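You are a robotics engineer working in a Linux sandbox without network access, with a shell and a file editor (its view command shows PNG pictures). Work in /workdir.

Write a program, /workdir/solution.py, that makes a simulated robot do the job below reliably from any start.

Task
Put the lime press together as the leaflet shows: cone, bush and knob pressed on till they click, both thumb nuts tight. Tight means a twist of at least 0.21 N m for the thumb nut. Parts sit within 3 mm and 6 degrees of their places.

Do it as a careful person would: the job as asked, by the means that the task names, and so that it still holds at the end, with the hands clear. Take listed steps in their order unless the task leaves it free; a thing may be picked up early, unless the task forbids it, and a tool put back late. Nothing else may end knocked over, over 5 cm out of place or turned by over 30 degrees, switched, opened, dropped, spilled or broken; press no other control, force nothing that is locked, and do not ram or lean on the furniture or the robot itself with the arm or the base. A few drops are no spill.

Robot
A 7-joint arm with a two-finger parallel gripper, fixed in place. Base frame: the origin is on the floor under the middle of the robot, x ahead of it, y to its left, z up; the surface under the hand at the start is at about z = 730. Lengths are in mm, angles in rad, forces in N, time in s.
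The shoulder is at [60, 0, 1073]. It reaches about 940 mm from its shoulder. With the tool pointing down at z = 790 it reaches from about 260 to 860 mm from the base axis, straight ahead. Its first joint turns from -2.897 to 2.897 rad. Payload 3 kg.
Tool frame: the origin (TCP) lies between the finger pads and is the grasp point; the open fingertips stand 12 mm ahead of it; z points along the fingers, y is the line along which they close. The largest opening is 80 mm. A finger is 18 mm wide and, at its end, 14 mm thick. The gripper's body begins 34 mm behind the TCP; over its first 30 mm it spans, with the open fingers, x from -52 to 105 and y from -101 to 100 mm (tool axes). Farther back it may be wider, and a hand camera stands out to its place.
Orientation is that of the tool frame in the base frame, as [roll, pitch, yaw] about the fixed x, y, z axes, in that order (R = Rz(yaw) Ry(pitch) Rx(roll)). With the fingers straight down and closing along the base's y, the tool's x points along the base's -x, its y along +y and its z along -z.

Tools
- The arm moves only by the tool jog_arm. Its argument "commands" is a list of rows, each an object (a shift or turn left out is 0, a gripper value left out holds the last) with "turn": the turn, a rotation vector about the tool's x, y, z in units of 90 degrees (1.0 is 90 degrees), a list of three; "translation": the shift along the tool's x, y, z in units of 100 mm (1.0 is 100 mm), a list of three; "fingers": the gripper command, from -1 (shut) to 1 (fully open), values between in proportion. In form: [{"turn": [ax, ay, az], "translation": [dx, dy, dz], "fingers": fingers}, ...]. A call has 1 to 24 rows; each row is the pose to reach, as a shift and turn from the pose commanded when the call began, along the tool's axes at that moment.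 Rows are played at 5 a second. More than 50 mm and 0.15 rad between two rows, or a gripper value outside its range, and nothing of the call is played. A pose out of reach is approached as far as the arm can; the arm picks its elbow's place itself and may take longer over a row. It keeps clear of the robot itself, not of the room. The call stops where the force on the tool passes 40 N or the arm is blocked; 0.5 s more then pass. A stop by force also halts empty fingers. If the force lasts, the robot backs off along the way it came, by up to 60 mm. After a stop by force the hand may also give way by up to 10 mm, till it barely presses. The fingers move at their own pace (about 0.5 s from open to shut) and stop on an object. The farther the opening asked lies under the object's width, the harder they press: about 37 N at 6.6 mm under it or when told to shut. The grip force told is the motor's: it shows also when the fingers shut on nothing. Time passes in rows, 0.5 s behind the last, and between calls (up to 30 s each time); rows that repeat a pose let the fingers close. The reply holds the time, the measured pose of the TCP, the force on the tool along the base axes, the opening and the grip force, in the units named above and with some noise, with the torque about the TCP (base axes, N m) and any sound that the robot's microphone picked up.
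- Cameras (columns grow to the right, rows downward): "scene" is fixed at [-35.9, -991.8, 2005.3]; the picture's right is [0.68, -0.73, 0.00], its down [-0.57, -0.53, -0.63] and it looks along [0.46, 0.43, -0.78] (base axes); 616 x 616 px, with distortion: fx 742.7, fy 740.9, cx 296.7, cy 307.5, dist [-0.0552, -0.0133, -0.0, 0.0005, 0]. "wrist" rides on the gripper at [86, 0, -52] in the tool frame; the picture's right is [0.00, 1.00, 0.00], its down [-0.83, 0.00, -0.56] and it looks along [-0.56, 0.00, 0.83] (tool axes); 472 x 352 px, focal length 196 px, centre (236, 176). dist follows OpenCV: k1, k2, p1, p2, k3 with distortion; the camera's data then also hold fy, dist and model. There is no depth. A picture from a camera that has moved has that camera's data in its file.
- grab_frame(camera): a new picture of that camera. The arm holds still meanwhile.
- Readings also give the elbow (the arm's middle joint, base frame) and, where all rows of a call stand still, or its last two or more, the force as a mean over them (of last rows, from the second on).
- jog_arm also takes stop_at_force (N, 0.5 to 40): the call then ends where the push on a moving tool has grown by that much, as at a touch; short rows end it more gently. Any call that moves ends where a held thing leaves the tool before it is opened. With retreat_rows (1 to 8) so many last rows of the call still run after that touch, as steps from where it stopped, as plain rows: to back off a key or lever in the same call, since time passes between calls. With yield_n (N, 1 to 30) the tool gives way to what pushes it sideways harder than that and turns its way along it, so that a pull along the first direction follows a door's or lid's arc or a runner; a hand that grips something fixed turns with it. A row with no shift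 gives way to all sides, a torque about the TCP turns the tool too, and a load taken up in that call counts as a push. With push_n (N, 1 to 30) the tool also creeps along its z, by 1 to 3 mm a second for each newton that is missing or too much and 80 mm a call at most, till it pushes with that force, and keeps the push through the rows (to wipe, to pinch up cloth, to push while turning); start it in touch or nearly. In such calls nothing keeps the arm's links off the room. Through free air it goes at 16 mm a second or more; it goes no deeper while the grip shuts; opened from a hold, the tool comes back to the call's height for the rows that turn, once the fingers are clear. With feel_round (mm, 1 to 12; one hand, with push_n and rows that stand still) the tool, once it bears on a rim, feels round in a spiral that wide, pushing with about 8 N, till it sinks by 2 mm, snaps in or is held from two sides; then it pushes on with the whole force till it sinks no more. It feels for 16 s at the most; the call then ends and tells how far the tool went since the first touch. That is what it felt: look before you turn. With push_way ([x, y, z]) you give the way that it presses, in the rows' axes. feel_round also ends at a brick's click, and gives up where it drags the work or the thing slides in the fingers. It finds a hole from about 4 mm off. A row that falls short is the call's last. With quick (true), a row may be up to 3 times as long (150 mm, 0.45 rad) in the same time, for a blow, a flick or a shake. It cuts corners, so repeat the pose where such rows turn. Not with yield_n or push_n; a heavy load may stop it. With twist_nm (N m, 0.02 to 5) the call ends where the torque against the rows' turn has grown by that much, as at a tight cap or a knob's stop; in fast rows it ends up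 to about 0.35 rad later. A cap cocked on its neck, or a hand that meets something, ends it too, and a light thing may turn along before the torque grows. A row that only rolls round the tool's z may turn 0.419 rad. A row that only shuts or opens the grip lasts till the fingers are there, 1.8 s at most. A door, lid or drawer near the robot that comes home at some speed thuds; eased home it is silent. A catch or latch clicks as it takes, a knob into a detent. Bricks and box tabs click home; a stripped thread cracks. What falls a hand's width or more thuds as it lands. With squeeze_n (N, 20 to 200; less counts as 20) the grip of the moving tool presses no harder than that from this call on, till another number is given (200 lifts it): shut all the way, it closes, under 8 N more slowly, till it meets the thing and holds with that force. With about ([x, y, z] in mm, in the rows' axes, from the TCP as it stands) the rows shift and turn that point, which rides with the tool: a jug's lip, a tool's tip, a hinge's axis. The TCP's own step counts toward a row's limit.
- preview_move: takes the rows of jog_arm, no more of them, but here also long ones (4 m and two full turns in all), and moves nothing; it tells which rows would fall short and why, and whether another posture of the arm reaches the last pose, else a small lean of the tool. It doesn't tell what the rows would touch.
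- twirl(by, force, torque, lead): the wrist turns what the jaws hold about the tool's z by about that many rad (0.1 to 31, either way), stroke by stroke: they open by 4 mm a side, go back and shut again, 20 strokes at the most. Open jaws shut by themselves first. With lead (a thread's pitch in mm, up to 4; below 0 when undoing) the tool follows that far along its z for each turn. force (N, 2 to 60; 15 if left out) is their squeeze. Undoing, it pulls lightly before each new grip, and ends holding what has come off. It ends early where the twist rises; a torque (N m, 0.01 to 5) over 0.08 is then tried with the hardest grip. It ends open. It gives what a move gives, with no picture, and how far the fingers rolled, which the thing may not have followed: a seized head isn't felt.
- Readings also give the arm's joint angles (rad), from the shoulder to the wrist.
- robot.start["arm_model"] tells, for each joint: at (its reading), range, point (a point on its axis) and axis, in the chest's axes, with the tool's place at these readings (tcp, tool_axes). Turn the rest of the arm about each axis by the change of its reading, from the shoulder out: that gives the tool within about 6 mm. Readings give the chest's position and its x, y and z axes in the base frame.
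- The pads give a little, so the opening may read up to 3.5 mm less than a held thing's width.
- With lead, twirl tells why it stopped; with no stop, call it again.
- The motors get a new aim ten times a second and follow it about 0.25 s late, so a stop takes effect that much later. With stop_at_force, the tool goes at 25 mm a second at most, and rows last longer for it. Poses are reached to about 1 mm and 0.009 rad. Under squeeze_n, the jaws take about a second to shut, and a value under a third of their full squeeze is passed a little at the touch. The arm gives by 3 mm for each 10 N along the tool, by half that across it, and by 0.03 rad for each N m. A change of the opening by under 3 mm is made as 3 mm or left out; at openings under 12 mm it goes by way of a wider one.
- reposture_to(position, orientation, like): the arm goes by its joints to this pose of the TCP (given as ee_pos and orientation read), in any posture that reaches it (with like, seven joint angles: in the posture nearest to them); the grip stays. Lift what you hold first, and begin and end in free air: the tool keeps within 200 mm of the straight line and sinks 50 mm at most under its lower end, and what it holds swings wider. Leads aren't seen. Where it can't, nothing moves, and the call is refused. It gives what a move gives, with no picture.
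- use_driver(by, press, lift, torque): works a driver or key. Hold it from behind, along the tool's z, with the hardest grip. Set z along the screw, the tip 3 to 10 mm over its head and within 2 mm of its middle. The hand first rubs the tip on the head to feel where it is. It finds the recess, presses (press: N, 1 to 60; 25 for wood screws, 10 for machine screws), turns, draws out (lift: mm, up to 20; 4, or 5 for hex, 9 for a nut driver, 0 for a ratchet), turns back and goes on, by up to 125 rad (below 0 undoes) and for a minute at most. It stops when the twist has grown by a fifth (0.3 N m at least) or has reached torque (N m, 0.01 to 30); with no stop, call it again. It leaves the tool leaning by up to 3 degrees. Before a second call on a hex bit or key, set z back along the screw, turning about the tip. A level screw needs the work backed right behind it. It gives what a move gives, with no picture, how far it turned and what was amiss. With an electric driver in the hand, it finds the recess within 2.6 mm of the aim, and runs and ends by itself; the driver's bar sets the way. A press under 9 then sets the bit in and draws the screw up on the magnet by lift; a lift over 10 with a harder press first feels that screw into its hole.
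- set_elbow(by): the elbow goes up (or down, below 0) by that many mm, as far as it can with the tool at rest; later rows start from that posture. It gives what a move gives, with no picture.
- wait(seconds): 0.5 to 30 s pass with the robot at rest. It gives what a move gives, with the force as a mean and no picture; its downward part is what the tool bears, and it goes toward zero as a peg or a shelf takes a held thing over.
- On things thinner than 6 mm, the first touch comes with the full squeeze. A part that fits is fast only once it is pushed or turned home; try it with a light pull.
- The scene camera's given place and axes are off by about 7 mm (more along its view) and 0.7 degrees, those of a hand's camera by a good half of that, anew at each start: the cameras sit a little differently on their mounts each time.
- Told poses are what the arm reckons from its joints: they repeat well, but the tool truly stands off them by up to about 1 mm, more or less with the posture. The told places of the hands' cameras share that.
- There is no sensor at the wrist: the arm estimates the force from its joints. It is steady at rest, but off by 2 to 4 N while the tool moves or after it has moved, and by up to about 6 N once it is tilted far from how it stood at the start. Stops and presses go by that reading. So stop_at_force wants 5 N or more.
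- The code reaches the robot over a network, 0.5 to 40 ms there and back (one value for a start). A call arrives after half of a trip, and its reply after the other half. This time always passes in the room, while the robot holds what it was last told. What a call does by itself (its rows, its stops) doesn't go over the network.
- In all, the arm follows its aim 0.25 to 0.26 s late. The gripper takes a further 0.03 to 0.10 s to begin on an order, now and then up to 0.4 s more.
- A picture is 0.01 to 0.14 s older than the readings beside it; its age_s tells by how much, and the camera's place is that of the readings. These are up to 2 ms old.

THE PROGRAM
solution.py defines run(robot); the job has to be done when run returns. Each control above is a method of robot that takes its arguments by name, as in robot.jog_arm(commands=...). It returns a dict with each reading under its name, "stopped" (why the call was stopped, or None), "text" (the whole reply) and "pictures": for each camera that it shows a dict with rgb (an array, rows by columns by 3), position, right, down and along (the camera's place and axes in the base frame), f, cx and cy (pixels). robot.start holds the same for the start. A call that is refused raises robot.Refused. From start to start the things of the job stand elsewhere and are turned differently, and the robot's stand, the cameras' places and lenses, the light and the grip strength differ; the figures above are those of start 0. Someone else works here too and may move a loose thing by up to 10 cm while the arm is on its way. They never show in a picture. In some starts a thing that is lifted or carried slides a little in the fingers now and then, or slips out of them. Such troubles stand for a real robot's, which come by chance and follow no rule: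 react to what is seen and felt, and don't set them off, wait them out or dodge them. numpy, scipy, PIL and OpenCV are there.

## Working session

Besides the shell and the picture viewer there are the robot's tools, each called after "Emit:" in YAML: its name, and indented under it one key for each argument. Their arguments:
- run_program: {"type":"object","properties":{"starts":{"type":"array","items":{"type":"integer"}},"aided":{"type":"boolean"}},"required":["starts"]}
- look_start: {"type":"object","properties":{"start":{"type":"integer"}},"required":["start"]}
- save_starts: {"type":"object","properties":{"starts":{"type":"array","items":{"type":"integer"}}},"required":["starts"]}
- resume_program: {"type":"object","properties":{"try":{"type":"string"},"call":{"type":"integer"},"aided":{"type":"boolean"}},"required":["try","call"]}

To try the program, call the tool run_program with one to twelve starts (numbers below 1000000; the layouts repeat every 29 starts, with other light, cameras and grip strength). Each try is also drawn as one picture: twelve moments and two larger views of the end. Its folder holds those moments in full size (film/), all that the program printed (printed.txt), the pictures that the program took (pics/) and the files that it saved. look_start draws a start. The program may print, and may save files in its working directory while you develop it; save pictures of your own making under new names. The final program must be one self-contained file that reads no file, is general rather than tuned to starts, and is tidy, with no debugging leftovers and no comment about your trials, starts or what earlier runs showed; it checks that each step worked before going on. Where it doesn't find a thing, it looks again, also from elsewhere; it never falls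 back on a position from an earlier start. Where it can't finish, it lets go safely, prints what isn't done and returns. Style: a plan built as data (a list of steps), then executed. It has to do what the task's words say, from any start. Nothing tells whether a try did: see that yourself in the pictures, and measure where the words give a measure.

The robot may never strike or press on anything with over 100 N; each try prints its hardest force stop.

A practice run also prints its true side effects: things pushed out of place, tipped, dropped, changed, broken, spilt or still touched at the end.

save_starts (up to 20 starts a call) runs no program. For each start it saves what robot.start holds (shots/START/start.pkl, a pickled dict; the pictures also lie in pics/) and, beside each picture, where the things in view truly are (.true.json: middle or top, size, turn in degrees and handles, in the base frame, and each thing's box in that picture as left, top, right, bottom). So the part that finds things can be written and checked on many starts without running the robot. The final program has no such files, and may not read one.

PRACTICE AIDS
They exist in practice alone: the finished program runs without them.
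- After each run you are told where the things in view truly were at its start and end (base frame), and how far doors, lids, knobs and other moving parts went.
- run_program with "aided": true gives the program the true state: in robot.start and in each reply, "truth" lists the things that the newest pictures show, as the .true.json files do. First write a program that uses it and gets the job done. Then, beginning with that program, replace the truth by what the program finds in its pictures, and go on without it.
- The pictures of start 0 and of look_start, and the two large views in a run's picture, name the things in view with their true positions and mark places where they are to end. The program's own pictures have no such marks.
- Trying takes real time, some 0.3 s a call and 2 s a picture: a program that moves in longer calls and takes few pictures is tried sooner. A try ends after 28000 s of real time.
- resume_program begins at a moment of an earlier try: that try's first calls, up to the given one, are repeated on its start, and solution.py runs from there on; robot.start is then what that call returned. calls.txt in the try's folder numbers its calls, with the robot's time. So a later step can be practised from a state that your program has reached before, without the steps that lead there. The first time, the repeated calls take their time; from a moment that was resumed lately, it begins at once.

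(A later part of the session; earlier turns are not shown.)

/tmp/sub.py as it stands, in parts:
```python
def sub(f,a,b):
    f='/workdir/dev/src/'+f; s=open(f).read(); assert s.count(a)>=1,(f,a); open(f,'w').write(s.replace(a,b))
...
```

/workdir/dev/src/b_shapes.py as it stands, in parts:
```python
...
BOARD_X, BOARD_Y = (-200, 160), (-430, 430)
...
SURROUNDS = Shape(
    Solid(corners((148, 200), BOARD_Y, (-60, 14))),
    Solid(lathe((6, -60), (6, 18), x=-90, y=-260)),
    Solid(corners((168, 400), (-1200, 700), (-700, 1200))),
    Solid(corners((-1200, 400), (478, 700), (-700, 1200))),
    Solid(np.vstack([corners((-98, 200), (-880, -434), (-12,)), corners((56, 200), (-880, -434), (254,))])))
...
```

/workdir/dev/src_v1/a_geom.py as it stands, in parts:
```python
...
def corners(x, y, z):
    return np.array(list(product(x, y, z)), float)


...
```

```bash
cd /workdir/dev/src; cat f_find.py g_scout.py
```

```text
# ---------------------------------------------------------------- finding things in pictures

class Finder:
    """Works out from pictures where parts are and which way up."""

    AREA = (-370, 160), (-490, 470)
    RESTS = ((0, 1.0), (PI, 0.95))
    ASKEW, SURE = 0.85, 0.5

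    def __init__(self, eye, bench):
        self.eye, self.bench = eye, bench

    def patches(self, part, pictures):
        """The likeliest spots for a painted part: where all pictures show its paint."""
        step = 6.0
        grid = apply(self.bench.site, lattice(*(np.arange(*span, step) for span in (*self.AREA, (-6, 220)))))
        total, count = np.zeros(grid.shape[:3]), np.full(grid.shape[:3], 0.7)
        for picture in pictures:
            pixels = picture.project(grid).reshape(len(grid), -1, 2)
            hidden = picture.silhouette([*picture.blinds, *self.bench.things(but=[part])])
            clear = picture.inside(pixels) & (sample(hidden.astype(np.float32), pixels) < 0.5)
            total += (clear * sample(picture.paints[part.shape.paint], pixels)).reshape(total.shape)
            count += clear.reshape(total.shape)
        width = 0.4 * part.shape.radius / step
        spot, around = (ndimage.gaussian_filter(total / count, (w, w, 0.7)) for w in (width, 3 * width))
        match = (spot - around) * np.linspace(1, 0.5, grid.shape[2])
        peaks = (match == ndimage.maximum_filter(match, (5, 5, 9))) & (match > 0.25 * match.max())
        return grid[peaks][np.argsort(-match[peaks])[:8]]

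    def tiles(self):
        """Spots all over the bench."""
        return apply(self.bench.site, lattice(*(np.arange(*span, 48) + 24 for span in self.AREA), [20])).reshape(-1, 3)

    def guesses(self, part, spot, askew):
        """Poses about a spot to start from: each with its likelihood, and whether it stands flat."""
        middle = part.shape.middle
        spins = [0] if part.round else np.arange(12) * PI / 12
        for level, (tilt, chance), spin in product(self.bench.levels(spot), self.RESTS[:1 + part.round], spins):
            pose = frame((*spot[:2], level + middle[2]), spin * UP) @ frame(turn=(tilt, 0, 0))
            yield pose @ frame(-middle), chance, True
        if askew:
            tilts = product((PI / 4, PI / 2, 3 * PI / 4), np.arange(12) * PI / 6) if part.round else ()
            for tilt, spin in (*tilts, *product((0, PI)[:1 + part.round], spins)):
                pose = frame(spot, spin * UP) @ frame(turn=(tilt, 0, 0))
                yield pose @ frame(-middle), self.ASKEW * (1 - 0.02 * tilt), False

    def locate(self, part, spots, pictures, askew, reach=24):
        """The pose near one of the spots that suits the pictures best, and how well."""
        others = self.bench.things(but=[part])
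        across = np.arange(-reach, reach + 1, 3)
        shifts = {True: lattice(across, across, [0]).reshape(-1, 3),
                  False: lattice(across, across, (-12, -8, -4, 0, 4, 8, 12)).reshape(-1, 3)}
        starts = {True: [], False: []}
        for spot in spots:
            for pose, chance, flat in self.guesses(part, spot, askew):
                scores = self.eye.sweep(Body(part.shape, pose), shifts[flat], pictures, None)
                pose = shifted(pose, shifts[flat][scores.argmax()])
                middle = apply(pose, [part.shape.middle])
                if all(other.distance(middle)[0] > 4 for other in others):
                    starts[flat].append((scores.max() * chance, pose, chance))
        best = (0.0, None)
        for flat, options in starts.items():
            tilt = 0 if flat else 0.3
            spread = (5, 5, 2 if flat else 5, tilt, tilt, 0 if part.round else 0.15)
            for _, pose, chance in sorted(options, key=lambda option: -option[0])[:6]:
                pose = self.eye.fit(Body(part.shape, pose), spread, pictures, others, (6, 4, 3, 2, 1.5))
                body = Body(part.shape, pose)
                shown = ramp(sum(picture.shows(body, others) for picture in pictures), 0.2, 0.9)
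                likeness = chance * shown * self.support(body, others) * self.eye.likeness(body, pictures, others)
                best = max(best, (likeness, pose), key=lambda option: option[0])
        return best

    def support(self, body, others):
        """1 for a body that rests on something, less for one that floats or is sunk in the ground."""
        points = apply(body.pose, body.shape.points)
        above = self.bench.ground.distance(points).min()
        gap = min([above] + [max(other.distance(points).min(), 0) for other in others])
        return 0.5 + 0.5 * np.exp(-0.5 * (gap / 3) ** 2)

    def search(self, part, pictures):
        """The part's pose anywhere on the bench, and how well it suits the pictures."""
        spots = self.tiles() if part.shape.paint == "steel" else self.patches(part, pictures)
        best = self.locate(part, spots, pictures, askew=False)
        if best[0] > self.SURE:
            spots = [apply(best[1], part.shape.middle)]
        return max(best, self.locate(part, spots, pictures, askew=True), key=lambda option: option[0])

    def recheck(self, part, pictures):
        """The part's pose if it has shifted a little at most, and how well that suits the pictures."""
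        others = self.bench.things(but=[part])
        tilted = 0.1 < tilt_of(part.pose) < PI - 0.1
        spread = (1, 1, 1, 0, 0, 0) if tilted else (3, 3, 0, 0, 0, 0 if part.round else 0.03)
        pose = self.eye.fit(part, spread, pictures, others, (6, 3, 2, 1.5))
        return self.eye.likeness(Body(part.shape, pose), pictures, others), pose

    def stand(self, pictures):
        """The stand's pose, facing away from the robot, and how well it suits the pictures."""
        grid = lattice(*[np.arange(-1100, 1100, 10)] * 2, [BOARD_TOP])[:, :, 0]
        views = [(picture, picture.project(grid + 14 * UP)) for picture in pictures]
        green = sum(sample(picture.paints["green"], pixels) * picture.inside(pixels) for picture, pixels in views)
        green = ndimage.gaussian_filter(green, 4)
        peaks = (green == ndimage.maximum_filter(green, 11)) & (green > 0.15)
        shifts = lattice(*[np.arange(-60, 61, 4)] * 2, [0]).reshape(-1, 3)
        starts = []
        for spot, turn in product(grid[peaks][np.argsort(-green[peaks])[:3]], np.arange(-12, 12) * PI / 24):
            body = Body(STAND, frame(spot, (heading(spot) + turn) * UP))
            scores = self.eye.sweep(body, shifts, pictures, None)
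            starts.append((scores.max(), shifted(body.pose, shifts[scores.argmax()])))
        best = (0.0, None)
        for _, pose in sorted(starts, key=lambda option: -option[0])[:5]:
            load = [Body(part.shape, pose @ inv(self.bench.stand.pose) @ part.pose) for part in self.bench.press[1:]]
            pose = self.eye.fit(Body(STAND, pose), (8, 8, 0, 0, 0, 0.1), pictures, load, (6, 3, 2, 1.5))
            best = max(best, (self.eye.likeness(Body(STAND, pose), pictures, load), pose), key=lambda option: option[0])
        return best


# ---------------------------------------------------------------- looking about

class Scout:
    """Takes the hand camera to where it can see, and keeps the model of the bench true."""

    FOUND = 0.3

    def __init__(self, mover):
        self.mover, self.arm, self.bench = mover, mover.arm, mover.bench
        self.eye = Eye(self.arm)
        self.finder = Finder(self.eye, self.bench)
        self.surveys = 0

    def look_from(self, *poses):
        """Pictures from those of the tool poses that can be reached."""
        pictures = []
        for pose in poses:
            approach = self.mover.choose([pose], 0, self.arm.gap, least=10)
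            if approach:
                self.mover.travel(approach)
                pictures.append(self.eye.snap())
        return pictures

    def look_at(self, body, count=2):
        """Close pictures of a body from different sides."""
        distance, points = 170 + 1.2 * body.shape.radius, apply(body.pose, body.shape.points[::7])
        blinds = self.mover.obstacles(but=[body])
        goals, costs, yaws = [], [], []
        for yaw, lean, scale in product(np.arange(12) * PI / 6, (0, 15 * DEG), (1, 1.3, 1.7)):
            camera = hand_frame((0, 0, 0), yaw, lean) @ self.eye.mount
            spot = body.middle - scale * distance * camera[:3, 2]
            hidden = np.mean(np.min([blind.entry(spot, points - spot) for blind in blinds], axis=0) < 1)
            goals.append(hand_frame(spot - camera[:3, 3], yaw, lean))
            costs.append(scale + lean + 3 * hidden)
            yaws.append(yaw)
        pictures = []
        for _ in range(count):
            approach = self.mover.choose(goals, costs, self.arm.gap, least=16)
            if approach is None:
                raise Trouble("there is no place to look from")
            self.mover.travel(approach)
            pictures.append(self.eye.snap())
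            costs = costs + 2 * np.exp(-(wrap(np.array(yaws) - heading(-approach.goal[:3, 0])) / 0.9) ** 2)
        return pictures

    def find_bench(self):
        """Finds the stand from high up, and with it the bench that it stands on."""
        scene, shoulder = self.arm.robot.start["pictures"]["scene"], self.mover.linkage.shoulder
        eye, along = np.array(scene["position"]), np.array(scene["along"])
        ahead = heading(eye + along * (BOARD_TOP - eye[2]) / along[2] - shoulder)
        self.mover.slide(shifted(self.arm.aim, (1100 - self.arm.aim[2, 3]) * UP))
        for radius, turn in product((380, 470), (0, 0.5, -0.5, 1.0, -1.0)):
            pose = frame(shoulder, (ahead + turn) * UP) @ hand_frame((radius, 0, 100), 0)
            self.mover.perch = self.mover.choose([pose], 0, self.arm.gap)
            pictures = self.look_from(pose)
            likeness, pose = self.finder.stand(pictures)
            note('bench', round(likeness, 2))
            if likeness > 0.22:
                self.bench.set_site(pose)
                return pictures
        raise Trouble("the stand can't be found")

    def survey(self):
        """Pictures of the whole bench, from other places each time."""
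        back, side, yaw = ((-170, 260, 0), (-110, 200, 0.5), (-230, 230, -0.5))[self.surveys % 3]
        self.surveys += 1
        self.mover.travel(self.mover.perch)
        self.arm.set_gap(80)
        return self.look_from(*(self.bench.site @ hand_frame((back, y, 350), yaw * np.sign(y - 1), -12 * DEG)
                                for y in (-side, 0, side)))

    def begin(self):
        """Finds the stand, calibrates the camera on it, and finds the parts."""
        wide = self.find_bench() + self.survey()
        site = self.bench.site
        wide += self.look_from(*(site @ hand_frame((0, 0, 290), yaw) for yaw in np.arange(-1, 3) * PI / 2))
        near = self.look_from(*(site @ hand_frame((0, side * POST_Y, 205), yaw)
                                for side, yaw in ((1, PI / 2), (1, 0), (-1, 0), (-1, -PI / 2))))
        self.bench.set_site(self.eye.fit(self.bench.stand, (10, 10, 0, 0, 0, 0.05), wide + near, [],
                                         reaches=(12, 8, 5, 3, 2, 1.5, 1.5), calibrate=True))
        self.find_lost(wide)

    def find_lost(self, pictures):
        """Looks in the pictures for every loose part whose place isn't known."""
        lost = [part for part in self.bench.parts if part.pose is None]
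        for part in sorted(lost, key=lambda part: (part.shape.paint in ("steel", "dark"), -part.shape.radius)):
            likeness, pose = self.finder.search(part, pictures)
            note('find', part.name, round(likeness, 2), part if pose is None else Body(part.shape, pose))
            part.pose = pose if likeness > self.FOUND else None

    def review(self, pictures, but):
        """Finds anew the loose parts that should be in the last picture but aren't."""
        picture = pictures[-1]
        for part in self.bench.things(but=[but, *self.bench.press]):
            if picture.shows(part, self.bench.things(but=[part])) > 0.8:
                likeness, _ = self.finder.recheck(part, [picture])
                note('review', part.name, round(likeness, 2)) if likeness < 0.35 else None
                if likeness < 0.12:
                    part.pose = None

    def inspect(self, part):
        """Finds out from close by just how a loose part lies."""
        for _ in range(5):
            if part.pose is None:
                self.find_lost(self.survey())
                continue
            aimed, pictures = part.middle, self.look_at(part)
            likeness, pose = self.finder.locate(part, [aimed], pictures, askew=True)
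            note('inspect', part.name, round(likeness, 2), part if pose is None else Body(part.shape, pose))
            part.pose = pose if likeness > self.FOUND else None
            self.review(pictures, but=part)
            if any(other.pose is None for other in self.bench.parts):
                self.find_lost(pictures)
            if part.pose is not None and norm(part.middle - aimed) < 25:
                return
        raise Trouble(f"the {part.name} can't be found")

    def track_press(self, pictures, focus=(0, 0, 0)):
        """Measures where the stand is now, most truly at a point of its frame."""
        stand = self.bench.stand
        others = self.bench.things(but=[stand, self.mover.load])
        rough = Body(STAND, self.eye.fit(stand, (6, 6, 0, 0, 0, 0.06), pictures, others, reaches=(12, 8, 4, 2.5)))
        fits = [Body(STAND, self.eye.fit(start, (0.8, 0.8, 0.5, 0.002, 0.002, 0.01), pictures, others, (2, 1.5, 1.5)))
                for start in (stand, rough)]
        scores = [self.eye.likeness(body, pictures, others) for body in fits]
        if max(scores) < 0.2:
            raise Trouble("the stand isn't where it was")
        best = fits[scores[1] > 1.15 * scores[0]].pose
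        point = apply(best, focus)
        pose = frame((*point[:2], BOARD_TOP + focus[2]), heading(best[:3, 0]) * UP) @ frame(np.negative(focus))
        note('track', np.round(scores, 2), (inv(stand.pose) @ pose)[:2, 3], round(heading((inv(stand.pose) @ pose)[:3, 0]) / DEG, 2), 'rough', (inv(stand.pose) @ rough.pose)[:2, 3], pose[:2, 3]) if max(scores) < 0.35 or norm((pose - stand.pose)[:2, 3]) > 1.2 else None
        self.bench.move_press(pose)

    def take_stock(self):
        """Looks over the whole bench and finds whatever isn't where it was."""
        pictures, stand = self.survey(), self.bench.stand
        likeness, pose = self.finder.stand(pictures)
        before = self.eye.likeness(stand, pictures, self.bench.press[1:])
        note('stock', round(before, 2), round(likeness, 2), None if pose is None else (inv(stand.pose) @ pose)[:2, 3])
        if likeness > max(0.22, 1.3 * before):
            self.bench.move_press(pose)
        for part in self.bench.things(but=[self.mover.load, *self.bench.press]):
            if self.finder.recheck(part, pictures)[0] < 0.15:
                part.pose = None
        self.find_lost(pictures)
```

```bash
cd /workdir/dev/src; cat h_hands.py i_fit.py j_plan.py
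```

```text
# ---------------------------------------------------------------- handling parts

class Hands:
    """Picks parts up and sets them down."""

    LEANS = -55 * DEG, 28 * DEG
    STRAIGHT = 3 * DEG

    def __init__(self, scout):
        self.scout, self.mover, self.arm = scout, scout.mover, scout.arm
        self.bench, self.eye = scout.bench, scout.eye

    @staticmethod
    def opening(part):
        return min(80, max(part.width + 16, 34))

    def grasps(self, part):
        """Tool poses that grip the part, and their costs: least where it needs no second grip."""
        axis, flat = part.pose[:3, 2], abs(part.pose[2, 2]) > np.cos(8 * DEG)
        if part.round and flat:
            yaws = np.arange(24) * PI / 12
        else:
            yaws = heading(axis if part.round else part.pose[:3, 0]) + np.array([0, PI])
        goals, costs = [], []
        for yaw in yaws:
            straight = -np.arctan2(axis[:2] @ (np.cos(yaw), np.sin(yaw)), axis[2])
            for lean in (straight, *np.arange(-70, 50, 7) * DEG):
                skew = wrap(lean - straight)
                if abs(lean) > 71 * DEG:
                    continue
                hand = hand_frame((0, 0, 0), yaw, lean)
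                if abs(skew) < 30 * DEG:
                    point = apply(part.pose, part.hold * UP)
                else:
                    point = apply(part.pose, part.waist * UP) - 4 * hand[:3, 2]
                left = abs(skew - np.clip(skew, *self.LEANS))
                for rise in (0, 2, 4, 7):
                    goals.append(shifted(hand, point + rise * UP))
                    costs.append(2 * (abs(skew) > self.STRAIGHT) + 0.5 * abs(skew) + 6 * left + 0.15 * rise)
        return goals, costs

    def grasp(self, part):
        """The best approach for gripping the part, or None."""
        goals, costs = self.grasps(part)
        retreats = [-(30 + part.shape.radius) * goal[:3, 2] + 15 * UP for goal in goals]
        near = [part] + [body for body in self.bench.press if body.distance(part.middle[None])[0] < 30]
        return self.mover.choose(goals, costs, self.opening(part), retreats, close=near)

    def reach_for(self, part, approach):
        """Goes to the hover pose and looks once more; tells how far the part is from where it was seen."""
        self.mover.travel(approach)
        likeness, pose = self.scout.finder.recheck(part, [self.eye.snap()])
        shift = Body(part.shape, pose).middle - part.middle
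        note('hover', round(likeness, 2), shift, 'cost', round(approach.cost, 2), 'lean', round((PI - tilt_of(approach.goal)) / DEG))
        if likeness < 0.22 or norm(shift) > 5:
            raise Trouble(f"the {part.name} isn't where it was")
        part.pose = pose
        self.mover.slide(shifted(approach.hover, shift))
        return shift

    def pick(self, part, approach):
        self.arm.set_gap(self.opening(part))
        if not self.mover.feel(shifted(approach.goal, self.reach_for(part, approach)), 10):
            raise Trouble(f"the fingers met something on the way to the {part.name}")
        self.arm.set_gap(0)
        note('gap', self.arm.gap)
        if not part.width - 7 < self.arm.gap < part.width + 4:
            self.arm.set_gap(self.opening(part))
            raise Trouble(f"the fingers missed the {part.name}")
        self.hold(part)
        self.mover.slide(shifted(self.arm.aim, 25 * UP), step=9)

    def draw_near(self, part):
        """Slides a part that can't be gripped towards the robot, with the fingertips on its top."""
        inward = heading(self.mover.linkage.shoulder - part.middle)
        pulls = [70 * np.array([np.cos(inward + turn), np.sin(inward + turn), 0]) for turn in np.arange(-3, 4) * 0.3]
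        points, others = apply(part.pose, part.shape.points), self.mover.obstacles(but=[part])
        pull = max(pulls, key=lambda pull: pull @ pulls[3] / 70 + 2 * min(
            20, *(body.distance(np.vstack([points + pull / 2, points + pull])).min() for body in others)))
        tips = np.vstack([solid.points for solid in finger_solids(0)])
        goals, costs = [], []
        for along, turn, lean in product((0,) if part.round else (0, -25, 25, -50, 50), np.arange(-2, 3) * 0.3,
                                         (0, 12, 20, 28, -20, -30, -40)):
            spot = part.middle + along * part.pose[:3, 0]
            spot[2] += 100 - part.entry(spot + 100 * UP, -UP[None] + 1e-9)[0].clip(0, 100)
            hand = hand_frame((0, 0, 0), inward + turn + PI * (lean >= 0), lean * DEG)
            edge = apply(hand, tips)
            goals.append(shifted(hand, spot + 2 * UP - edge[edge[:, 2] < edge[:, 2].min() + 0.1].mean(0)))
            costs.append(abs(along) / 40 + abs(turn) + abs(lean) / 40)
        approach = self.mover.choose(goals, costs, 0, pull + 90 * UP, close=[part])
        if approach is None:
            raise Trouble(f"the {part.name} can't be reached")
        self.arm.set_gap(0)
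        goal = shifted(approach.goal, self.reach_for(part, approach))
        self.mover.slide(shifted(goal, 15 * UP))
        if self.mover.feel(shifted(goal, -7 * UP), 6):
            raise Trouble(f"the fingertips missed the {part.name}")
        note('draw', pull, self.arm.pose[:3, 3] - goal[:3, 3], self.arm.state['contact_force'])
        self.mover.slide(shifted(self.arm.aim, -1.5 * UP))
        self.mover.slide(shifted(self.arm.aim, pull), step=6)
        note('drawn', self.arm.state['contact_force'])
        part.pose = shifted(part.pose, pull)
        self.mover.slide(shifted(self.arm.aim, 40 * UP))

    def hold(self, part):
        """Takes the part as the load: centred and squared between the pads."""
        grip = inv(self.arm.pose) @ part.pose
        tilt = np.arctan2(grip[0, 2], grip[2, 2])
        middle = apply(grip, part.shape.middle) * (1, 0, 1)
        self.mover.load = part
        self.mover.grip = frame(middle, (0, tilt, 0)) @ frame(-part.shape.middle)
        self.check_grip(self.eye.snap())

    @property
    def skew(self):
        """How far the load is turned in the fingers from hanging straight."""
        return PI - tilt_of(self.mover.grip)

    def check_grip(self, picture):
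        """Measures where the load sits in the fingers, allowing that it may have slid or turned."""
        part = self.mover.load
        part.pose = picture.hand @ self.mover.grip
        spin, far = 0 if part.round else 0.004, (10, 6, 4, 2.5, 1.5)
        slack = np.ptp(part.shape.points[:, 2]) - part.hold + FINGERTIP
        guesses = [(1, 0, (1.5, 0.4, 0.7, 0, 0, spin), (4, 2.5, 1.5)), (0.8, 0, (4, 0.4, 4, 0, 0.2, spin), far)]
        guesses += [(0.9, slid, (3, 0.4, 4, 0, 0.02, spin), far) for slid in np.arange(0, slack, 7)]
        fits = [Body(part.shape, self.eye.fit(Body(part.shape, shifted(part.pose, -slid * UP)), spread, [picture], [], reaches))
                for _, slid, spread, reaches in guesses]
        scores = [guess[0] * self.eye.likeness(body, [picture], []) for guess, body in zip(guesses, fits)]
        note('grip', np.round(scores, 2), *(np.r_[(inv(picture.hand) @ p)[:3, 3], wrap(np.arctan2(*(inv(picture.hand) @ p)[[0, 2], 2]) - PI) / DEG] for p in (part.pose, fits[np.argmax(scores)].pose))) if np.argmax(scores) or max(scores) < 0.45 else None
        part.pose = fits[np.argmax(scores)].pose
        self.mover.grip = inv(picture.hand) @ part.pose
        picture.blinds.append(Body(part.shape, part.pose))

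    def release(self):
        part = self.mover.load
        part.pose, self.mover.load = self.arm.pose @ self.mover.grip, None
        self.arm.set_gap(min(80, part.width + 12))

    def stage(self):
        """Sets the load down on a free spot, as near to upright as the wrist can turn it."""
        self.check_grip(self.eye.snap())
        part, grip, site = self.mover.load, self.mover.grip, self.bench.site
        spots = apply(site, lattice(np.arange(-150, -20, 30), np.arange(-330, 331, 30), [10])).reshape(-1, 3)
        room = np.min([body.distance(spots, 200) for body in self.mover.obstacles()], axis=0) - part.shape.radius
        prices = 2 * ramp(room, 130, 20) + norm(spots - self.arm.pose[:3, 3], axis=1) / 600
        prices += 3 * ramp(norm(spots[:, :2], axis=1), 700, 800) + 10 * (room < 20)
        straight = np.arctan2(-grip[0, 2], -grip[2, 2])
        rests = ((0, 0), (PI / 2, 4), (-PI / 2, 4), (PI, 8)) if part.round else ((0, 0),)
        goals, costs = [], []
        for i, yaw, (rest, price), miss in product(np.argsort(prices)[:8], np.arange(8) * PI / 4, rests,
                                                   np.arange(-20, 21, 4) * DEG):
            lean = wrap(straight + rest + miss)
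            if abs(lean) < 75 * DEG:
                hand = hand_frame((0, 0, 0), yaw, lean)
                points = apply(hand @ grip, part.shape.points)
                foot = (*apply(hand @ grip, part.shape.middle)[:2], points[:, 2].min())
                goals.append(shifted(hand, (*spots[i, :2], BOARD_TOP + 0.5) - np.array(foot)))
                costs.append(prices[i] + price + 9 * abs(miss))
        approach = self.mover.choose(goals, costs, min(80, part.width + 12), 25 * UP, least=8) if goals else None
        if approach is None:
            raise Trouble(f"there is no place to set the {part.name} down")
        note('stage', approach.goal[:3, 3], 'cost', round(approach.cost, 2), 'tilt', round(tilt_of(approach.goal @ grip) / DEG))
        self.mover.travel(approach)
        self.mover.feel(approach.goal, 6)
        self.release()
        self.mover.slide(shifted(self.arm.aim, 40 * UP))

    def fetch(self, part):
        """Gets the part to hang straight in the fingers, setting it down in between if need be."""
        for _ in range(6):
            self.scout.inspect(part)
            approach = self.grasp(part)
            if approach is None:
                self.draw_near(part)
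                continue
            self.pick(part, approach)
            if self.skew < 2 * self.STRAIGHT:
                return
            self.stage()
        raise Trouble(f"the {part.name} can't be gripped upright")


# ---------------------------------------------------------------- putting parts together

class Fitter:
    """Carries out the steps of the leaflet: place, press and tighten."""

    NUDGES = ((0, 0), (0, 0), (1, 0), (-1, 0), (0, 1), (0, -1), (1.2, 1.2), (-1.2, -1.2), (1.2, -1.2), (-1.2, 1.2))
    PUSHES = (14, 20, 25, 30, 30)
    TWIST, PITCH = 0.4, 1.25

    def __init__(self, hands):
        self.hands, self.scout, self.mover = hands, hands.scout, hands.mover
        self.arm, self.bench, self.eye = hands.arm, hands.bench, hands.eye

    def over(self, seat, height, spin=0.0):
        """The pose of a part at a height over its seat."""
        return self.bench.stand.pose @ frame((0, seat.y, height), spin * UP)

    def height(self):
        """How high the load's foot is above the stand's."""
        return (self.arm.pose @ self.mover.grip)[2, 3] - BOARD_TOP

    def line_up(self, seat):
        """Brings the load over its seat; tells its spin there and how low the hand can take it."""
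        part, grip = self.mover.load, self.mover.grip
        spins = np.arange(24) * PI / 12 if part.round else (PI / 2, -PI / 2)
        options = list(product(seat.height + seat.proud + np.arange(13), spins))
        goals = [self.over(seat, *option) @ inv(grip) for option in options]
        costs = [0.3 * (height - seat.height) for height, _ in options]
        rises = [(max(seat.entry + 22, 130) - height) * UP for height, _ in options]
        approach = self.mover.choose(goals, costs, min(80, part.width + 12), rises, close=self.bench.press)
        if approach is None:
            raise Trouble(f"the {part.name} can't be seated with this grip")
        self.mover.travel(approach)
        lowest = inv(self.bench.stand.pose) @ approach.goal @ grip
        note('line up', round(heading(lowest[:3, 0]) / DEG), 'drop', round(lowest[2, 3] - seat.height - seat.proud), 'cost', round(approach.cost, 2))
        return heading(lowest[:3, 0]), lowest[2, 3]

    def measure(self, seat):
        """Measures the load and the press in the same pictures; tells how far off the seat's axis to aim."""
        hover, pictures = self.arm.aim, []
        for side in seat.peeks:
            self.mover.slide(hover @ frame((0, side, 0)))
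            pictures.append(self.eye.snap())
            self.hands.check_grip(pictures[-1])
        self.mover.slide(hover)
        self.scout.track_press(pictures, (0, seat.y, seat.height))
        if seat.onto == "stand":
            return np.zeros(3)
        mate = next((part for part in self.bench.press[1:] if part.name == seat.onto), Body(STUD, self.over(seat, 0)))
        others = [part for part in self.bench.press[1:] if part is not mate]
        pose = self.eye.fit(mate, (0.8, 0.8, 0, 0.004, 0.004, 0), pictures, others, (4, 2.5, 1.5))
        note('mate', round(self.eye.likeness(Body(mate.shape, pose), pictures, others), 2), (pose - mate.pose)[:2, 3])
        along = (BOARD_TOP + seat.entry - pose[2, 3]) / pose[2, 2]
        return apply(pose, along * UP) - self.over(seat, seat.entry)[:3, 3]

    def insert(self, seat):
        """Lowers the load to its seat, lifting it clear and aiming anew wherever it is held up."""
        spin, lowest = self.line_up(seat)

        def hand(height, shift):
            return shifted(self.over(seat, height, spin), shift) @ inv(self.mover.grip)

        if self.height() > seat.entry + 30:
            self.mover.slide(hand(seat.entry + 22, self.measure(seat)))
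        for nudge in self.NUDGES:
            nudge = self.arm.pose[:3, :2] @ nudge * (1, 1, 0)
            aside = self.measure(seat) + nudge
            self.mover.slide(hand(seat.entry + 6, aside))
            if self.mover.feel(hand(max(seat.entry - 10, lowest), aside)) and seat.entry - 10 > lowest:
                self.mover.feel(hand(lowest, nudge))
            note('insert', aside[:2], 'short by', round(self.height() - lowest, 1), self.arm.state['contact_force'])
            if self.height() < lowest + 2.5:
                return
            self.mover.slide(shifted(self.arm.aim, (seat.entry + 22 - self.height()) * UP), step=9)
        raise Trouble(f"the {seat.part} doesn't go into its place")

    def sits(self, part, height):
        """Tells by sight whether the part sits level at a height over its seat."""
        seat = part.seat
        spin = heading((inv(self.bench.stand.pose) @ part.pose)[:3, 0])
        part.pose = self.over(seat, height, spin)
        pictures = self.scout.look_at(part)
        self.scout.track_press(pictures, (0, seat.y, height))
        others, play = self.bench.things(but=[part]), 0 if part.round else 0.02
        level, free = (Body(part.shape, self.eye.fit(part, spread, pictures, others, (6, 4, 2.5, 1.5)))
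                       for spread in ((1, 1, 0, 0, 0, play), (3, 3, 3, 0.06, 0.06, play)))
        scores = [self.eye.likeness(body, pictures, others) for body in (level, free)]
        note('sits', part.name, np.round(scores, 2), level.middle - part.middle, free.middle - part.middle, free)
        sits = scores[0] > max(0.25, 0.65 * scores[1]) and norm(level.middle - part.middle) < 3
        part.pose = (level if sits else free).pose
        return sits

    def place(self, seat):
        """Puts the nearest loose part of its kind into the seat."""
        loose = [part for part in self.bench.parts if part.name == seat.part and not part.seat]
        part = min(loose, key=lambda part: np.inf if part.pose is None else
                   norm(part.middle - self.over(seat, 0)[:3, 3]))
        self.hands.fetch(part)
        self.insert(seat)
        self.hands.release()
        part.seat = seat
        self.mover.slide(shifted(self.arm.aim, 45 * UP))
        if not self.sits(part, seat.height + seat.proud):
            part.seat = None
            raise Trouble(f"the {part.name} doesn't sit in its place")

    def come_down_on(self, part, height, gap):
        """Lowers the upright hand till its TCP is on a seated part's axis, at a height above its foot."""
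        goals = [hand_frame(part.pose[:3, 3] + (height + 2) * UP, yaw) for yaw in np.arange(24) * PI / 12]
        approach = self.mover.choose(goals, 0, gap, 45 * UP, close=self.bench.press)
        if approach is None:
            raise Trouble(f"the {part.name} can't be reached")
        goal = shifted(approach.goal, self.hands.reach_for(part, approach) - 2 * UP)
        self.arm.set_gap(gap)
        self.mover.slide(shifted(goal, 20 * UP))
        self.mover.feel(goal)
        if self.arm.pose[2, 3] > goal[2, 3] + 4:
            raise Trouble(f"the fingers met something on the way to the {part.name}")

    def press(self, seat):
        """Presses on the part till it clicks, with a fingertip either side of the rod where that stands out."""
        part = self.bench.part_in(seat)
        top = part.shape.points[:, 2].max()
        self.come_down_on(part, top + FINGERTIP, 15 if seat.height + top < seat.entry else 0)
        for force in self.PUSHES:
            part.fast = part.fast or self.arm.push_down(force)
        note('pressed', self.arm.pose[2, 3], self.arm.state['contact_force'], part.fast)
        part.seat = seat if part.fast else None
        self.mover.slide(shifted(self.arm.aim, 45 * UP))
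        if not part.fast:
            raise Trouble(f"the {part.name} didn't click")
        part.pose = shifted(part.pose, -seat.proud * UP)
        note('after', self.sits(part, seat.height))

    def tighten(self, seat):
        """Runs the nut down its stud till the twist shows that it is tight."""
        part = self.bench.part_in(seat)
        self.come_down_on(part, part.hold, part.width + 10)
        for _ in range(5):
            self.arm.command("twirl", by=12, force=15, torque=self.TWIST, lead=self.PITCH)
            note('twirl', self.arm.pose[:3, 3], self.arm.state['stopped'], self.arm.state.get('fingers rolled'), self.arm.state['contact_force'])
            if self.arm.state["stopped"]:
                break
        tight = "torque" in (self.arm.state["stopped"] or "")
        self.arm.set_gap(part.width + 12)
        self.mover.slide(shifted(self.arm.aim, 45 * UP))
        part.fast = self.sits(part, seat.height) and tight
        if not part.fast:
            raise Trouble(f"the {part.name} isn't tight")

    def is_done(self, action, seat):
        part = self.bench.part_in(seat)
        return part is not None and (action == "place" or part.fast)

    def recover(self):
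        """Gets the hand clear and empty after trouble, and looks how things stand."""
        if not self.mover.load and self.arm.gap > 4:
            self.arm.set_gap(self.arm.gap + 8 * (self.arm.state["grasp_force"] > 5))
        if self.arm.aim[2, 3] < BOARD_TOP + 260:
            self.mover.feel(shifted(self.arm.aim, 30 * UP), 15)
        if self.mover.load:
            self.hands.stage()
        self.scout.take_stock()


# ---------------------------------------------------------------- the plan

KIT = (
    dict(name="cup", shape=CUP, width=58, waist=40, hold=46),
    dict(name="sieve", shape=SIEVE, width=58, waist=16, hold=21.8),
    dict(name="cone", shape=CONE, width=36, waist=11, hold=17),
    dict(name="plunger", shape=PLUNGER, width=10, waist=90, hold=104),
    dict(name="cross bar", shape=BAR, width=32, waist=8, hold=13.2, round=False),
    dict(name="bush", shape=BUSH, width=28, waist=15.5, hold=23),
    dict(name="thumb nut", shape=NUT, width=29.6, waist=11.5, hold=14.5),
    dict(name="thumb nut", shape=NUT, width=29.6, waist=11.5, hold=14.5),
    dict(name="knob", shape=KNOB, width=38, waist=20, hold=21),
)

IN_RING = Seat("cup", onto="stand", entry=22, height=14)
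ON_CUP = Seat("sieve", onto="cup", entry=74, height=66)
IN_SIEVE = Seat("cone", onto="sieve", entry=92, height=80, proud=1)
ON_CONE = Seat("plunger", onto="cone", entry=116, height=80)
ON_POSTS = Seat("cross bar", onto="stand", entry=205, height=150, peeks=(-45, 45))
IN_BAR = Seat("bush", onto="plunger", entry=205, height=152, proud=1)
RIGHT_STUD = Seat("thumb nut", onto="stud", entry=175, height=162, proud=7, y=-POST_Y)
LEFT_STUD = Seat("thumb nut", onto="stud", entry=175, height=162, proud=7, y=POST_Y)
ON_ROD = Seat("knob", onto="plunger", entry=205, height=195, proud=1.5)

PLAN = (
    ("place", IN_RING),
    ("place", ON_CUP),
    ("place", IN_SIEVE),
    ("press", IN_SIEVE),
    ("place", ON_CONE),
    ("place", ON_POSTS),
    ("place", IN_BAR),
    ("press", IN_BAR),
    ("place", RIGHT_STUD),
    ("tighten", RIGHT_STUD),
    ("place", LEFT_STUD),
    ("tighten", LEFT_STUD),
    ("place", ON_ROD),
    ("press", ON_ROD),
)

TRIES = 8


def attempt(action, *arguments):
    """Runs an action; tells whether it went without trouble."""
    try:
        action(*arguments)
    except Trouble as trouble:
        print(f"Trouble: {trouble}")
        return False
    return True


def run(robot):
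    mover = Mover(Arm(robot), Bench([Part(pose=None, **entry) for entry in KIT]))
    scout = Scout(mover)
    fitter = Fitter(Hands(scout))
    tries, left = dict.fromkeys(PLAN, 0), list(PLAN)
    if any(attempt(scout.begin) for _ in range(3)):
        while left and tries[left[0]] < TRIES:
            action, seat = left[0]
            tries[action, seat] += 1
            if not attempt(getattr(fitter, action), seat):
                any(attempt(fitter.recover) for _ in range(3))
            left = [step for step in PLAN if not fitter.is_done(*step)]
        attempt(mover.travel, mover.perch)
    for action, seat in left:
        print(f"Not done: {action} the {seat.part}")
    if not left:
        print("The lime press is put together.")
```

```bash
cd /workdir/dev; cat lib.py rec.py dbg.py sub.py; cat /tmp/t13.py; cat /tmp/t8.py; cat x2.py
```

```text
import glob, sys, time, pickle
sys.path.insert(0,'/workdir')
for _f in sorted(glob.glob('/workdir/dev/src/*.py')): exec(compile(open(_f).read(),_f,'exec'))
from rec import load, br, sheet, label
np.set_printoptions(precision=2,suppress=True,linewidth=170)
SH={'steel juice cup':CUP,'pip sieve':SIEVE,'ribbed cone':CONE,'plunger':PLUNGER,'cross bar':BAR,'guide bush':BUSH,'thumb nut':NUT,'push knob':KNOB}
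class FakeRobot:
    def __init__(s,start): s.start=start
def replay(d,keep=None):
    L=load(d); arm=Arm(FakeRobot(L[0][2])); eye=Eye(arm); P=[]; gap=80
    for i,(n,kw,e,tag) in enumerate(L):
        gap=e.get('finger_gap',gap)
        if n=='grab_frame' and 'wrist' in e['pictures'] and (keep is None or tag in keep):
            p=Picture(e['pictures']['wrist'],eye,gap); p.tag=tag; p.i=i; p.truth=e.get('truth'); p.gap=gap; P.append(p)
    return L,eye,P
def draw(p,bodies,others=(),scale=2,size=None,at=None):
    im=np.clip(p.colour[:,:,::-1]*215,0,255).astype(np.uint8); im=cv2.resize(im,None,fx=scale,fy=scale,interpolation=cv2.INTER_CUBIC)
    for b in bodies:
        for q in (p.outline(b,[o for o in others if o is not b],spacing=3).pixels+0.5)*scale-0.5: cv2.circle(im,tuple((q*8).round().astype(int)),6,(255,0,255),-1,cv2.LINE_AA,3)
    if size: im=cv2.getRectSubPix(im,(size,size),tuple(map(float,np.clip(p.project(bodies[0].middle if at is None else at),0,p.size)*scale)))
    return im
STANDS={0:(682,-100,0),1:(588.4,446.9,45),3:(588.4,446.9,45),5:(517.7,517.6,45),7:(682,-50,0),9:(682,-150,0),15:(682,0,0),19:(682,-50,0),20:(623.7,482.2,45),23:(553,482.2,45),25:(732,-50,0),27:(411.6,-553,-45)}
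def calib(s,tags=('first','survey','cal'),z=.01,keep=None):
    L,eye,P=replay(f'runs/017_start{s}',keep); x,y,a=STANDS[s]; s0=frame((x,y,742),a*DEG*UP)
    site=eye.fit(Body(STAND,s0),(10,10,0,0,0,.05),[p for p in P if p.tag in tags],[],reaches=(12,8,5,3,2,1.5,1.5),calibrate=True)
    return eye,P,site
def truths(P):
    d={}
    for p in P:
        for t in p.truth or []: d[(t['name'],tuple(t['centre']))]=t
    return list(d.values())
from scipy.spatial import cKDTree
def dimfit(build,dims,items,rounds=4,reach=2,verbose=True):
    """build(**dims)->Shape; dims name->(value,sd); items: (pictures, pose, others, placer, spread)"""
    names=list(dims); x0=np.array([dims[k][0] for k in names],float); sd=np.array([dims[k][1] for k in names],float); x=x0.copy(); poses=[it[1] for it in items]
    for r in range(rounds):
        mk=lambda x:build(**dict(zip(names,x))); sh=mk(x); shs=[mk(x+0.3*e) for e in np.eye(len(x))]; H=np.diag(1/sd**2); g=(x-x0)/sd**2; allm=[]
        for k,(pics,_,others,placer,spread) in enumerate(items):
            eye=pics[0].eye; poses[k]=T=eye.fit(sh,placer(poses[k]),spread,pics,others,reaches=(4,reach,1.5) if r==0 else (1.5,)); Js=[];ms=[];ws=[];Ps=[]
            for p in pics:
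                o=p.outline(Body(sh,T),others)
                if len(o.points)<5: continue
                e,q=p.find_edges(o,reach); m=((o.pixels-e)*o.normals).sum(1)-eye.bleed*(o.paints!='hole'); J=[]
                for s2 in shs:
                    o2=p.outline(Body(s2,T),None,spacing=0.7); d,i=cKDTree(np.c_[o2.pixels,3*o2.normals]).query(np.c_[o.pixels,3*o.normals]); J.append(np.where(d<2,((o2.pixels[i]-o.pixels)*o.normals).sum(1)/0.3,0))
                Pj=[((p.project(apply(placer(T)(0.01*s),o.points))-o.pixels)*o.normals).sum(1)/0.01 for s in np.diag(spread)]
                Js.append(np.transpose(J+Pj)); ms.append(m); ws.append(3*q/(1+(m/0.5)**2)); allm+=list(m[q>.5])
            if not Js: continue
            J=np.vstack(Js); m=np.concatenate(ms); w=np.concatenate(ws); n=len(x); A=J.T*w@J; b=J.T@(w*m); Ai=inv(A[n:,n:]+np.eye(len(spread)))
            H+=A[:n,:n]-A[:n,n:]@Ai@A[n:,:n]; g+=b[:n]-A[:n,n:]@Ai@b[n:]
        x=x-np.linalg.solve(H,g)
    if verbose: print({k:round(float(v),2) for k,v in zip(names,x)},'mad',round(float(np.median(np.abs(allm))),3))
    return mk(x),poses

def cached(s,keep=None):
    L,eye,P=replay(f'runs/017_start{s}',keep); eye.mount,eye.bleed,site,T=pickle.load(open('/workdir/dev/cal017.pkl','rb'))[s]
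    return eye,P,site,T
def tbody(t): return Body(SH[t['name']],frame(np.array(t['centre'])-SH[t['name']].middle,t['yaw']*DEG*UP))
def kit():
    return {'push knob':[Part(KNOB,None,'KNOB',38,20,22)],'pip sieve':[Part(SIEVE,None,'SIEVE',58,16,22)],'cross bar':[Part(BAR,None,'BAR',32,8,16.5,round=False)],'ribbed cone':[Part(CONE,None,'CONE',36,12,19)],'guide bush':[Part(BUSH,None,'BUSH',28,15.5,23)],
      'steel juice cup':[Part(CUP,None,'CUP',58,40,50)],'plunger':[Part(PLUNGER,None,'PLUNGER',10,100,108)],'thumb nut':[Part(NUT,None,'NUT',30,11,15),Part(NUT,None,'NUT',30,11,15)]}
def session(d):
    """replay a full run and recalibrate"""
    L=load(d); arm=Arm(FakeRobot(L[0][2])); eye=Eye(arm); gaps={}; gap=80
    for i,(n,kw,e,tag) in enumerate(L): gap=e.get('finger_gap',gap); gaps[i]=gap
    def pic(i):
        p=Picture(L[i][2]['pictures']['wrist'],eye,gaps[i]); p.truth=L[i][2].get('truth'); p.i=i; return p
    idx=[i for i,l in enumerate(L) if l[0]=='grab_frame']; P=[pic(i) for i in idx[:12]]
    bench=Bench([]); l,pose=Finder(eye,bench).stand(P[:1])
    site=eye.fit(Body(STAND,pose),(10,10,0,0,0,.05),P,[],reaches=(12,8,5,3,2,1.5,1.5),calibrate=True)
    return L,eye,pic,site
def note(*a): pass
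import json
def layout(s):
    """offline world of a layout from its truth"""
    start=pickle.load(open(f'/workdir/shots/{s}/start.pkl','rb')); T={}
    for f in glob.glob(f'/workdir/shots/{s}/pics/*.true.json'):
        d=json.load(open(f))
        for t in (d if isinstance(d,list) else d.get('things') or list(d.values())[0]): T[(t['name'],tuple(t['centre']))]=t
    return start,list(T.values())
STANDS.update({4:(588.4,446.9,45),6:(682,-50,0)})
def world(s):
    st,T=layout(s); x=[t for t in T if t['name']=='press stand']
    if x: x,y,a=*x[0]['centre'][:2],x[0]['yaw']+90
    elif s in STANDS: x,y,a=STANDS[s]
    else: return None
    bench=Bench([Part(pose=None,**e) for e in KIT]); bench.set_site(frame((x,y,742),a*DEG*UP)); mover=Mover(Arm(FakeRobot(st)),bench)
    for t in T:
        if t['name'] in SH:
            p=next(p for p in bench.parts if p.shape is SH[t['name']] and p.pose is None)
            p.pose=frame(t['centre'],(t['yaw']+90*(p.shape is BAR))*DEG*UP)@frame(turn=(t['tilt']*DEG,0,0))@frame(-p.shape.middle)
    return Fitter(Hands(Scout(mover)))


# ================= development recorder =================
import pickle as _pk, time as _tm, traceback as _tb
np.set_printoptions(precision=2, suppress=True, linewidth=170)
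class _Rec:
    def __init__(s, robot):
        s._r = robot; s.start = robot.start; s.Refused = robot.Refused; s.log = []; s.tag = ''; s.truth = {}; s.npic = 0
        s._keep('start', {}, robot.start)
    def _keep(s, name, kw, r):
        e = dict(r); e.pop('text', None)
        e['pictures'] = {c: {**p, 'rgb': cv2.imencode('.png', p['rgb'])[1]} for c, p in (r.get('pictures') or {}).items()}
        s.log.append((name, kw, e, s.tag))
        if r.get('truth') is not None: s.truth = r['truth']
    def __getattr__(s, name):
        f = getattr(s._r, name)
        def call(**kw):
            r = f(**kw); s._keep(name, kw, r)
            if name == 'grab_frame': s.npic += 1
            if r.get('stopped') and 'stop_at_force' not in kw and name != 'twirl': print(f'  [{len(s.log)-1}] STOPPED {name}: {r["stopped"]} F={r.get("contact_force")} p={r.get("ee_pos")}')
            if r.get('heard'): print(f'  [{len(s.log)-1}] heard {r["heard"]} in {name}')
            return r
        return call
    def save(s): _pk.dump(s.log, open('rec.pkl', 'wb'))

_R = None; _NOTES = []
_NAMES = {id(CUP):'steel juice cup',id(SIEVE):'pip sieve',id(CONE):'ribbed cone',id(PLUNGER):'plunger',id(BAR):'cross bar',id(BUSH):'guide bush',id(NUT):'thumb nut',id(KNOB):'push knob'}
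def _fmt(a):
    if isinstance(a, Body):
        if a.pose is None: return 'None'
        s = f'{a.middle.round(1)} t{tilt_of(a.pose)/DEG:.0f}'
        T = [t for t in _R.truth or [] if t['name'] == _NAMES.get(id(a.shape))]
        if T:
            t = min(T, key=lambda t: norm(t['centre'] - a.middle)); s += f' (true {t["centre"]} t{t["tilt"]})'
        return s
    if isinstance(a, np.ndarray): return str(a.round(2))
    return str(a)
def note(*a): _NOTES.append(f'[{len(_R.log)-1}] ' + ' '.join(_fmt(x) for x in a))
_print = print
def print(*a):
    _NOTES.append(f'[{len(_R.log)-1}] ## ' + ' '.join(map(str, a)))
    if not any(w in str(a[0]) for w in ('heard', 'STOPPED', 'Not done')) and len([n for n in _NOTES if '## Trouble' in n]) < 7: _print(_NOTES[-1][:110])
_run = run
def run(robot):
    global _R
    _R = _Rec(robot); t0 = _tm.process_time()
    try: _run(_R)
    except Exception: _NOTES.append(_tb.format_exc()); raise
    finally:
        _R.save(); _NOTES.append(f'cpu {_tm.process_time()-t0:.0f} pics {_R.npic} calls {len(_R.log)}'); open('notes.txt', 'w').write('\n'.join(_NOTES) + '\n')
def sub(f,a,b):
    f='/workdir/dev/src/'+f; s=open(f).read(); assert s.count(a)>=1,(f,a); open(f,'w').write(s.replace(a,b))
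def cut(f,a,b,new):
    f='/workdir/dev/src/'+f; s=open(f).read(); i=s.index(a); j=s.index(b,i+1) if b else len(s); open(f,'w').write(s[:i]+new+s[j:])
exec(open('/workdir/dev/lib.py').read())
for s in range(29):
    f=world(s)
    if f is None: continue
    out=f'{s}:'; t0=time.time()
    for act,seat in PLAN:
        if act!='place': continue
        loose=[p for p in f.bench.parts if p.name==seat.part and not p.seat and p.pose is not None]
        if not loose: continue
        p=min(loose,key=lambda p:norm(p.middle-f.over(seat,0)[:3,3])); a=f.hands.grasp(p)
        if a is None or a.cost>0.8: out+=f'  {p.name} {apply(inv(f.bench.site),p.middle).round()[:2]} t{tilt_of(p.pose)/DEG:.0f} '+('NONE' if a is None else f'c{a.cost:.1f} l{(PI-tilt_of(a.goal))/DEG:.0f}')
        p.seat=seat; p.pose=f.over(seat,seat.height,PI/2)
    print(out)
import pickle,sys,numpy as np
L=pickle.load(open(sys.argv[1]+'/rec.pkl','rb'))
for r in sys.argv[2:]:
    a,b=map(int,r.split(':'))
    for i in range(a,b+1):
        n,kw,e,t=L[i]
        print(i,n,len(kw.get('commands',[])),{k:v for k,v in kw.items() if k not in('commands','like','orientation','position')},e.get('clock'),e.get('ee_pos'),'gap',e.get('finger_gap'),'gf',e.get('grasp_force'),e.get('contact_force'),e.get('heard') or '',(e.get('stopped') or '')[:50])
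    print()

def _run(robot):
    mover = Mover(Arm(robot), Bench([Part(pose=None, **entry) for entry in KIT]))
    scout = Scout(mover); hands = Hands(scout); fitter = Fitter(hands); scout.begin(); arm = mover.arm
    rng = np.random.default_rng(int(abs(arm.robot.start['pictures']['scene']['position'][0]) * 100))
    def get(part):
        for k in range(4):
            if attempt(hands.fetch, part): return True
            any(attempt(fitter.recover) for _ in range(3))
    def drop(part):
        site = mover.bench.site; p = inv(site) @ arm.pose; p = p[:3, 3]
        y = np.clip(p[1], -330, 330); y = np.sign(y) * max(abs(y), 170)
        ap = mover.choose([site @ hand_frame((-60, y, part.hold + rng.uniform(90, 150)), a * 0.5, l) for l in [rng.uniform(-.5, .5)] for a in range(12)], rng.uniform(0, 1, 12), arm.gap)
        if ap: mover.travel(ap)
        arm.set_gap(80); mover.load = None; part.pose = None
    res = []
    for part in [mover.bench.parts[i] for i in DROP]:
        note('=====', part.name)
        if not get(part): res.append(part.name + ':NOFETCH'); continue
        attempt(drop, part); n0 = len(robot.log)
        any(attempt(fitter.recover) for _ in range(3))
        ok = get(part); res.append(f'{part.name}:{"ok" if ok else "FAIL"} {len(robot.log)-n0}')
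        if ok and not attempt(hands.stage): any(attempt(fitter.recover) for _ in range(3))
    _print(res)
DROP = (0, 1, 2, 3, 4, 5, 6, 8)
```

```bash
cd /workdir; python3 - <<'E'
exec(open('dev/sub.py').read())
sub('b_shapes.py','corners((148, 200), BOARD_Y, (-60, 14))','corners((149, 200), BOARD_Y, (-60, 14))')
sub('b_shapes.py','corners((168, 400), (-1200, 700)','corners((174, 400), (-1200, 700)')
sub('b_shapes.py','corners((-1200, 400), (478, 700)','corners((-1200, 400), (492, 700)')
E
time python3 /tmp/t13.py
```

```text
0:  cross bar [  41. -209.] t0 c0.9 l0  bush [-254.  -71.] t180 c15.5 l21  thumb nut [   0. -406.] t0 c3.5 l28
1:  thumb nut [  46. -363.] t0 c2.6 l21
2:  cup [112. 330.] t0 c2.4 l28  cross bar [  67. -331.] t0 c3.6 l28  thumb nut [ 128. -122.] t0 NONE
3:  cup [ 86. 387.] t0 c2.6 l28  cross bar [  70. -169.] t0 NONE  thumb nut [  69. -358.] t0 c2.9 l42
4:  plunger [ 74. 357.] t0 c2.1 l7  thumb nut [  25. -340.] t0 c2.6 l14
5:  plunger [112. 302.] t0 c2.3 l28  cross bar [ 119. -122.] t0 NONE
6:  cup [120. -48.] t0 c3.3 l7  cross bar [  24. -329.] t0 NONE
7:  bush [-218.  -39.] t90 c4.3 l21
9:  cup [121.   0.] t0 c3.1 l7  plunger [123. 321.] t0 c2.3 l21  cross bar [  26. -117.] t0 c3.0 l28  bush [-250. -101.] t180 c15.5 l21  thumb nut [  67. -376.] t0 c3.7 l42
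10:  bush [ -65. -409.] t0 c2.6 l28
12:  thumb nut [ 121. -133.] t0 c5.0 l56
13:
14:  plunger [103. 176.] t0 c2.1 l7  thumb nut [  59. -119.] t0 c2.8 l21
15:  cross bar [  92. -261.] t0 c1.2 l0  thumb nut [-211.  153.] t48 c1.3 l48
17:  plunger [124. 108.] t0 c2.2 l21
19:  cup [ 75. 386.] t0 c1.3 l0  thumb nut [-212.   13.] t44 c3.9 l0  thumb nut [ 124. -312.] t0 c2.8 l21  knob [ -59. -408.] t0 c2.7 l49
20:  cup [ 66. 378.] t0 c2.4 l28  plunger [ 35. 263.] t0 c2.1 l7  cross bar [  70. -240.] t0 c3.3 l28
21:  cross bar [  21. -399.] t0 c3.3 l28
23:  cup [109. 377.] t0 NONE  knob [-282.  -81.] t180 c13.9 l56
24:  cup [116. 175.] t0 c1.2 l0
25:  cross bar [  36. -326.] t0 c2.5 l7  bush [-219. -126.] t90 c4.2 l21  thumb nut [ 117. -145.] t0 c4.2 l49  thumb nut [-212.  -41.] t36 c2.4 l7
26:  plunger [122. 281.] t0 c2.2 l21  thumb nut [ 134. -176.] t0 NONE
27:
28:  plunger [122. 334.] t0 c2.3 l28  thumb nut [  43. -118.] t0 c2.7 l28  knob [ -56. -400.] t0 c2.6 l49
real	3m7.771s
user	4m35.144s
sys	0m0.798s
```

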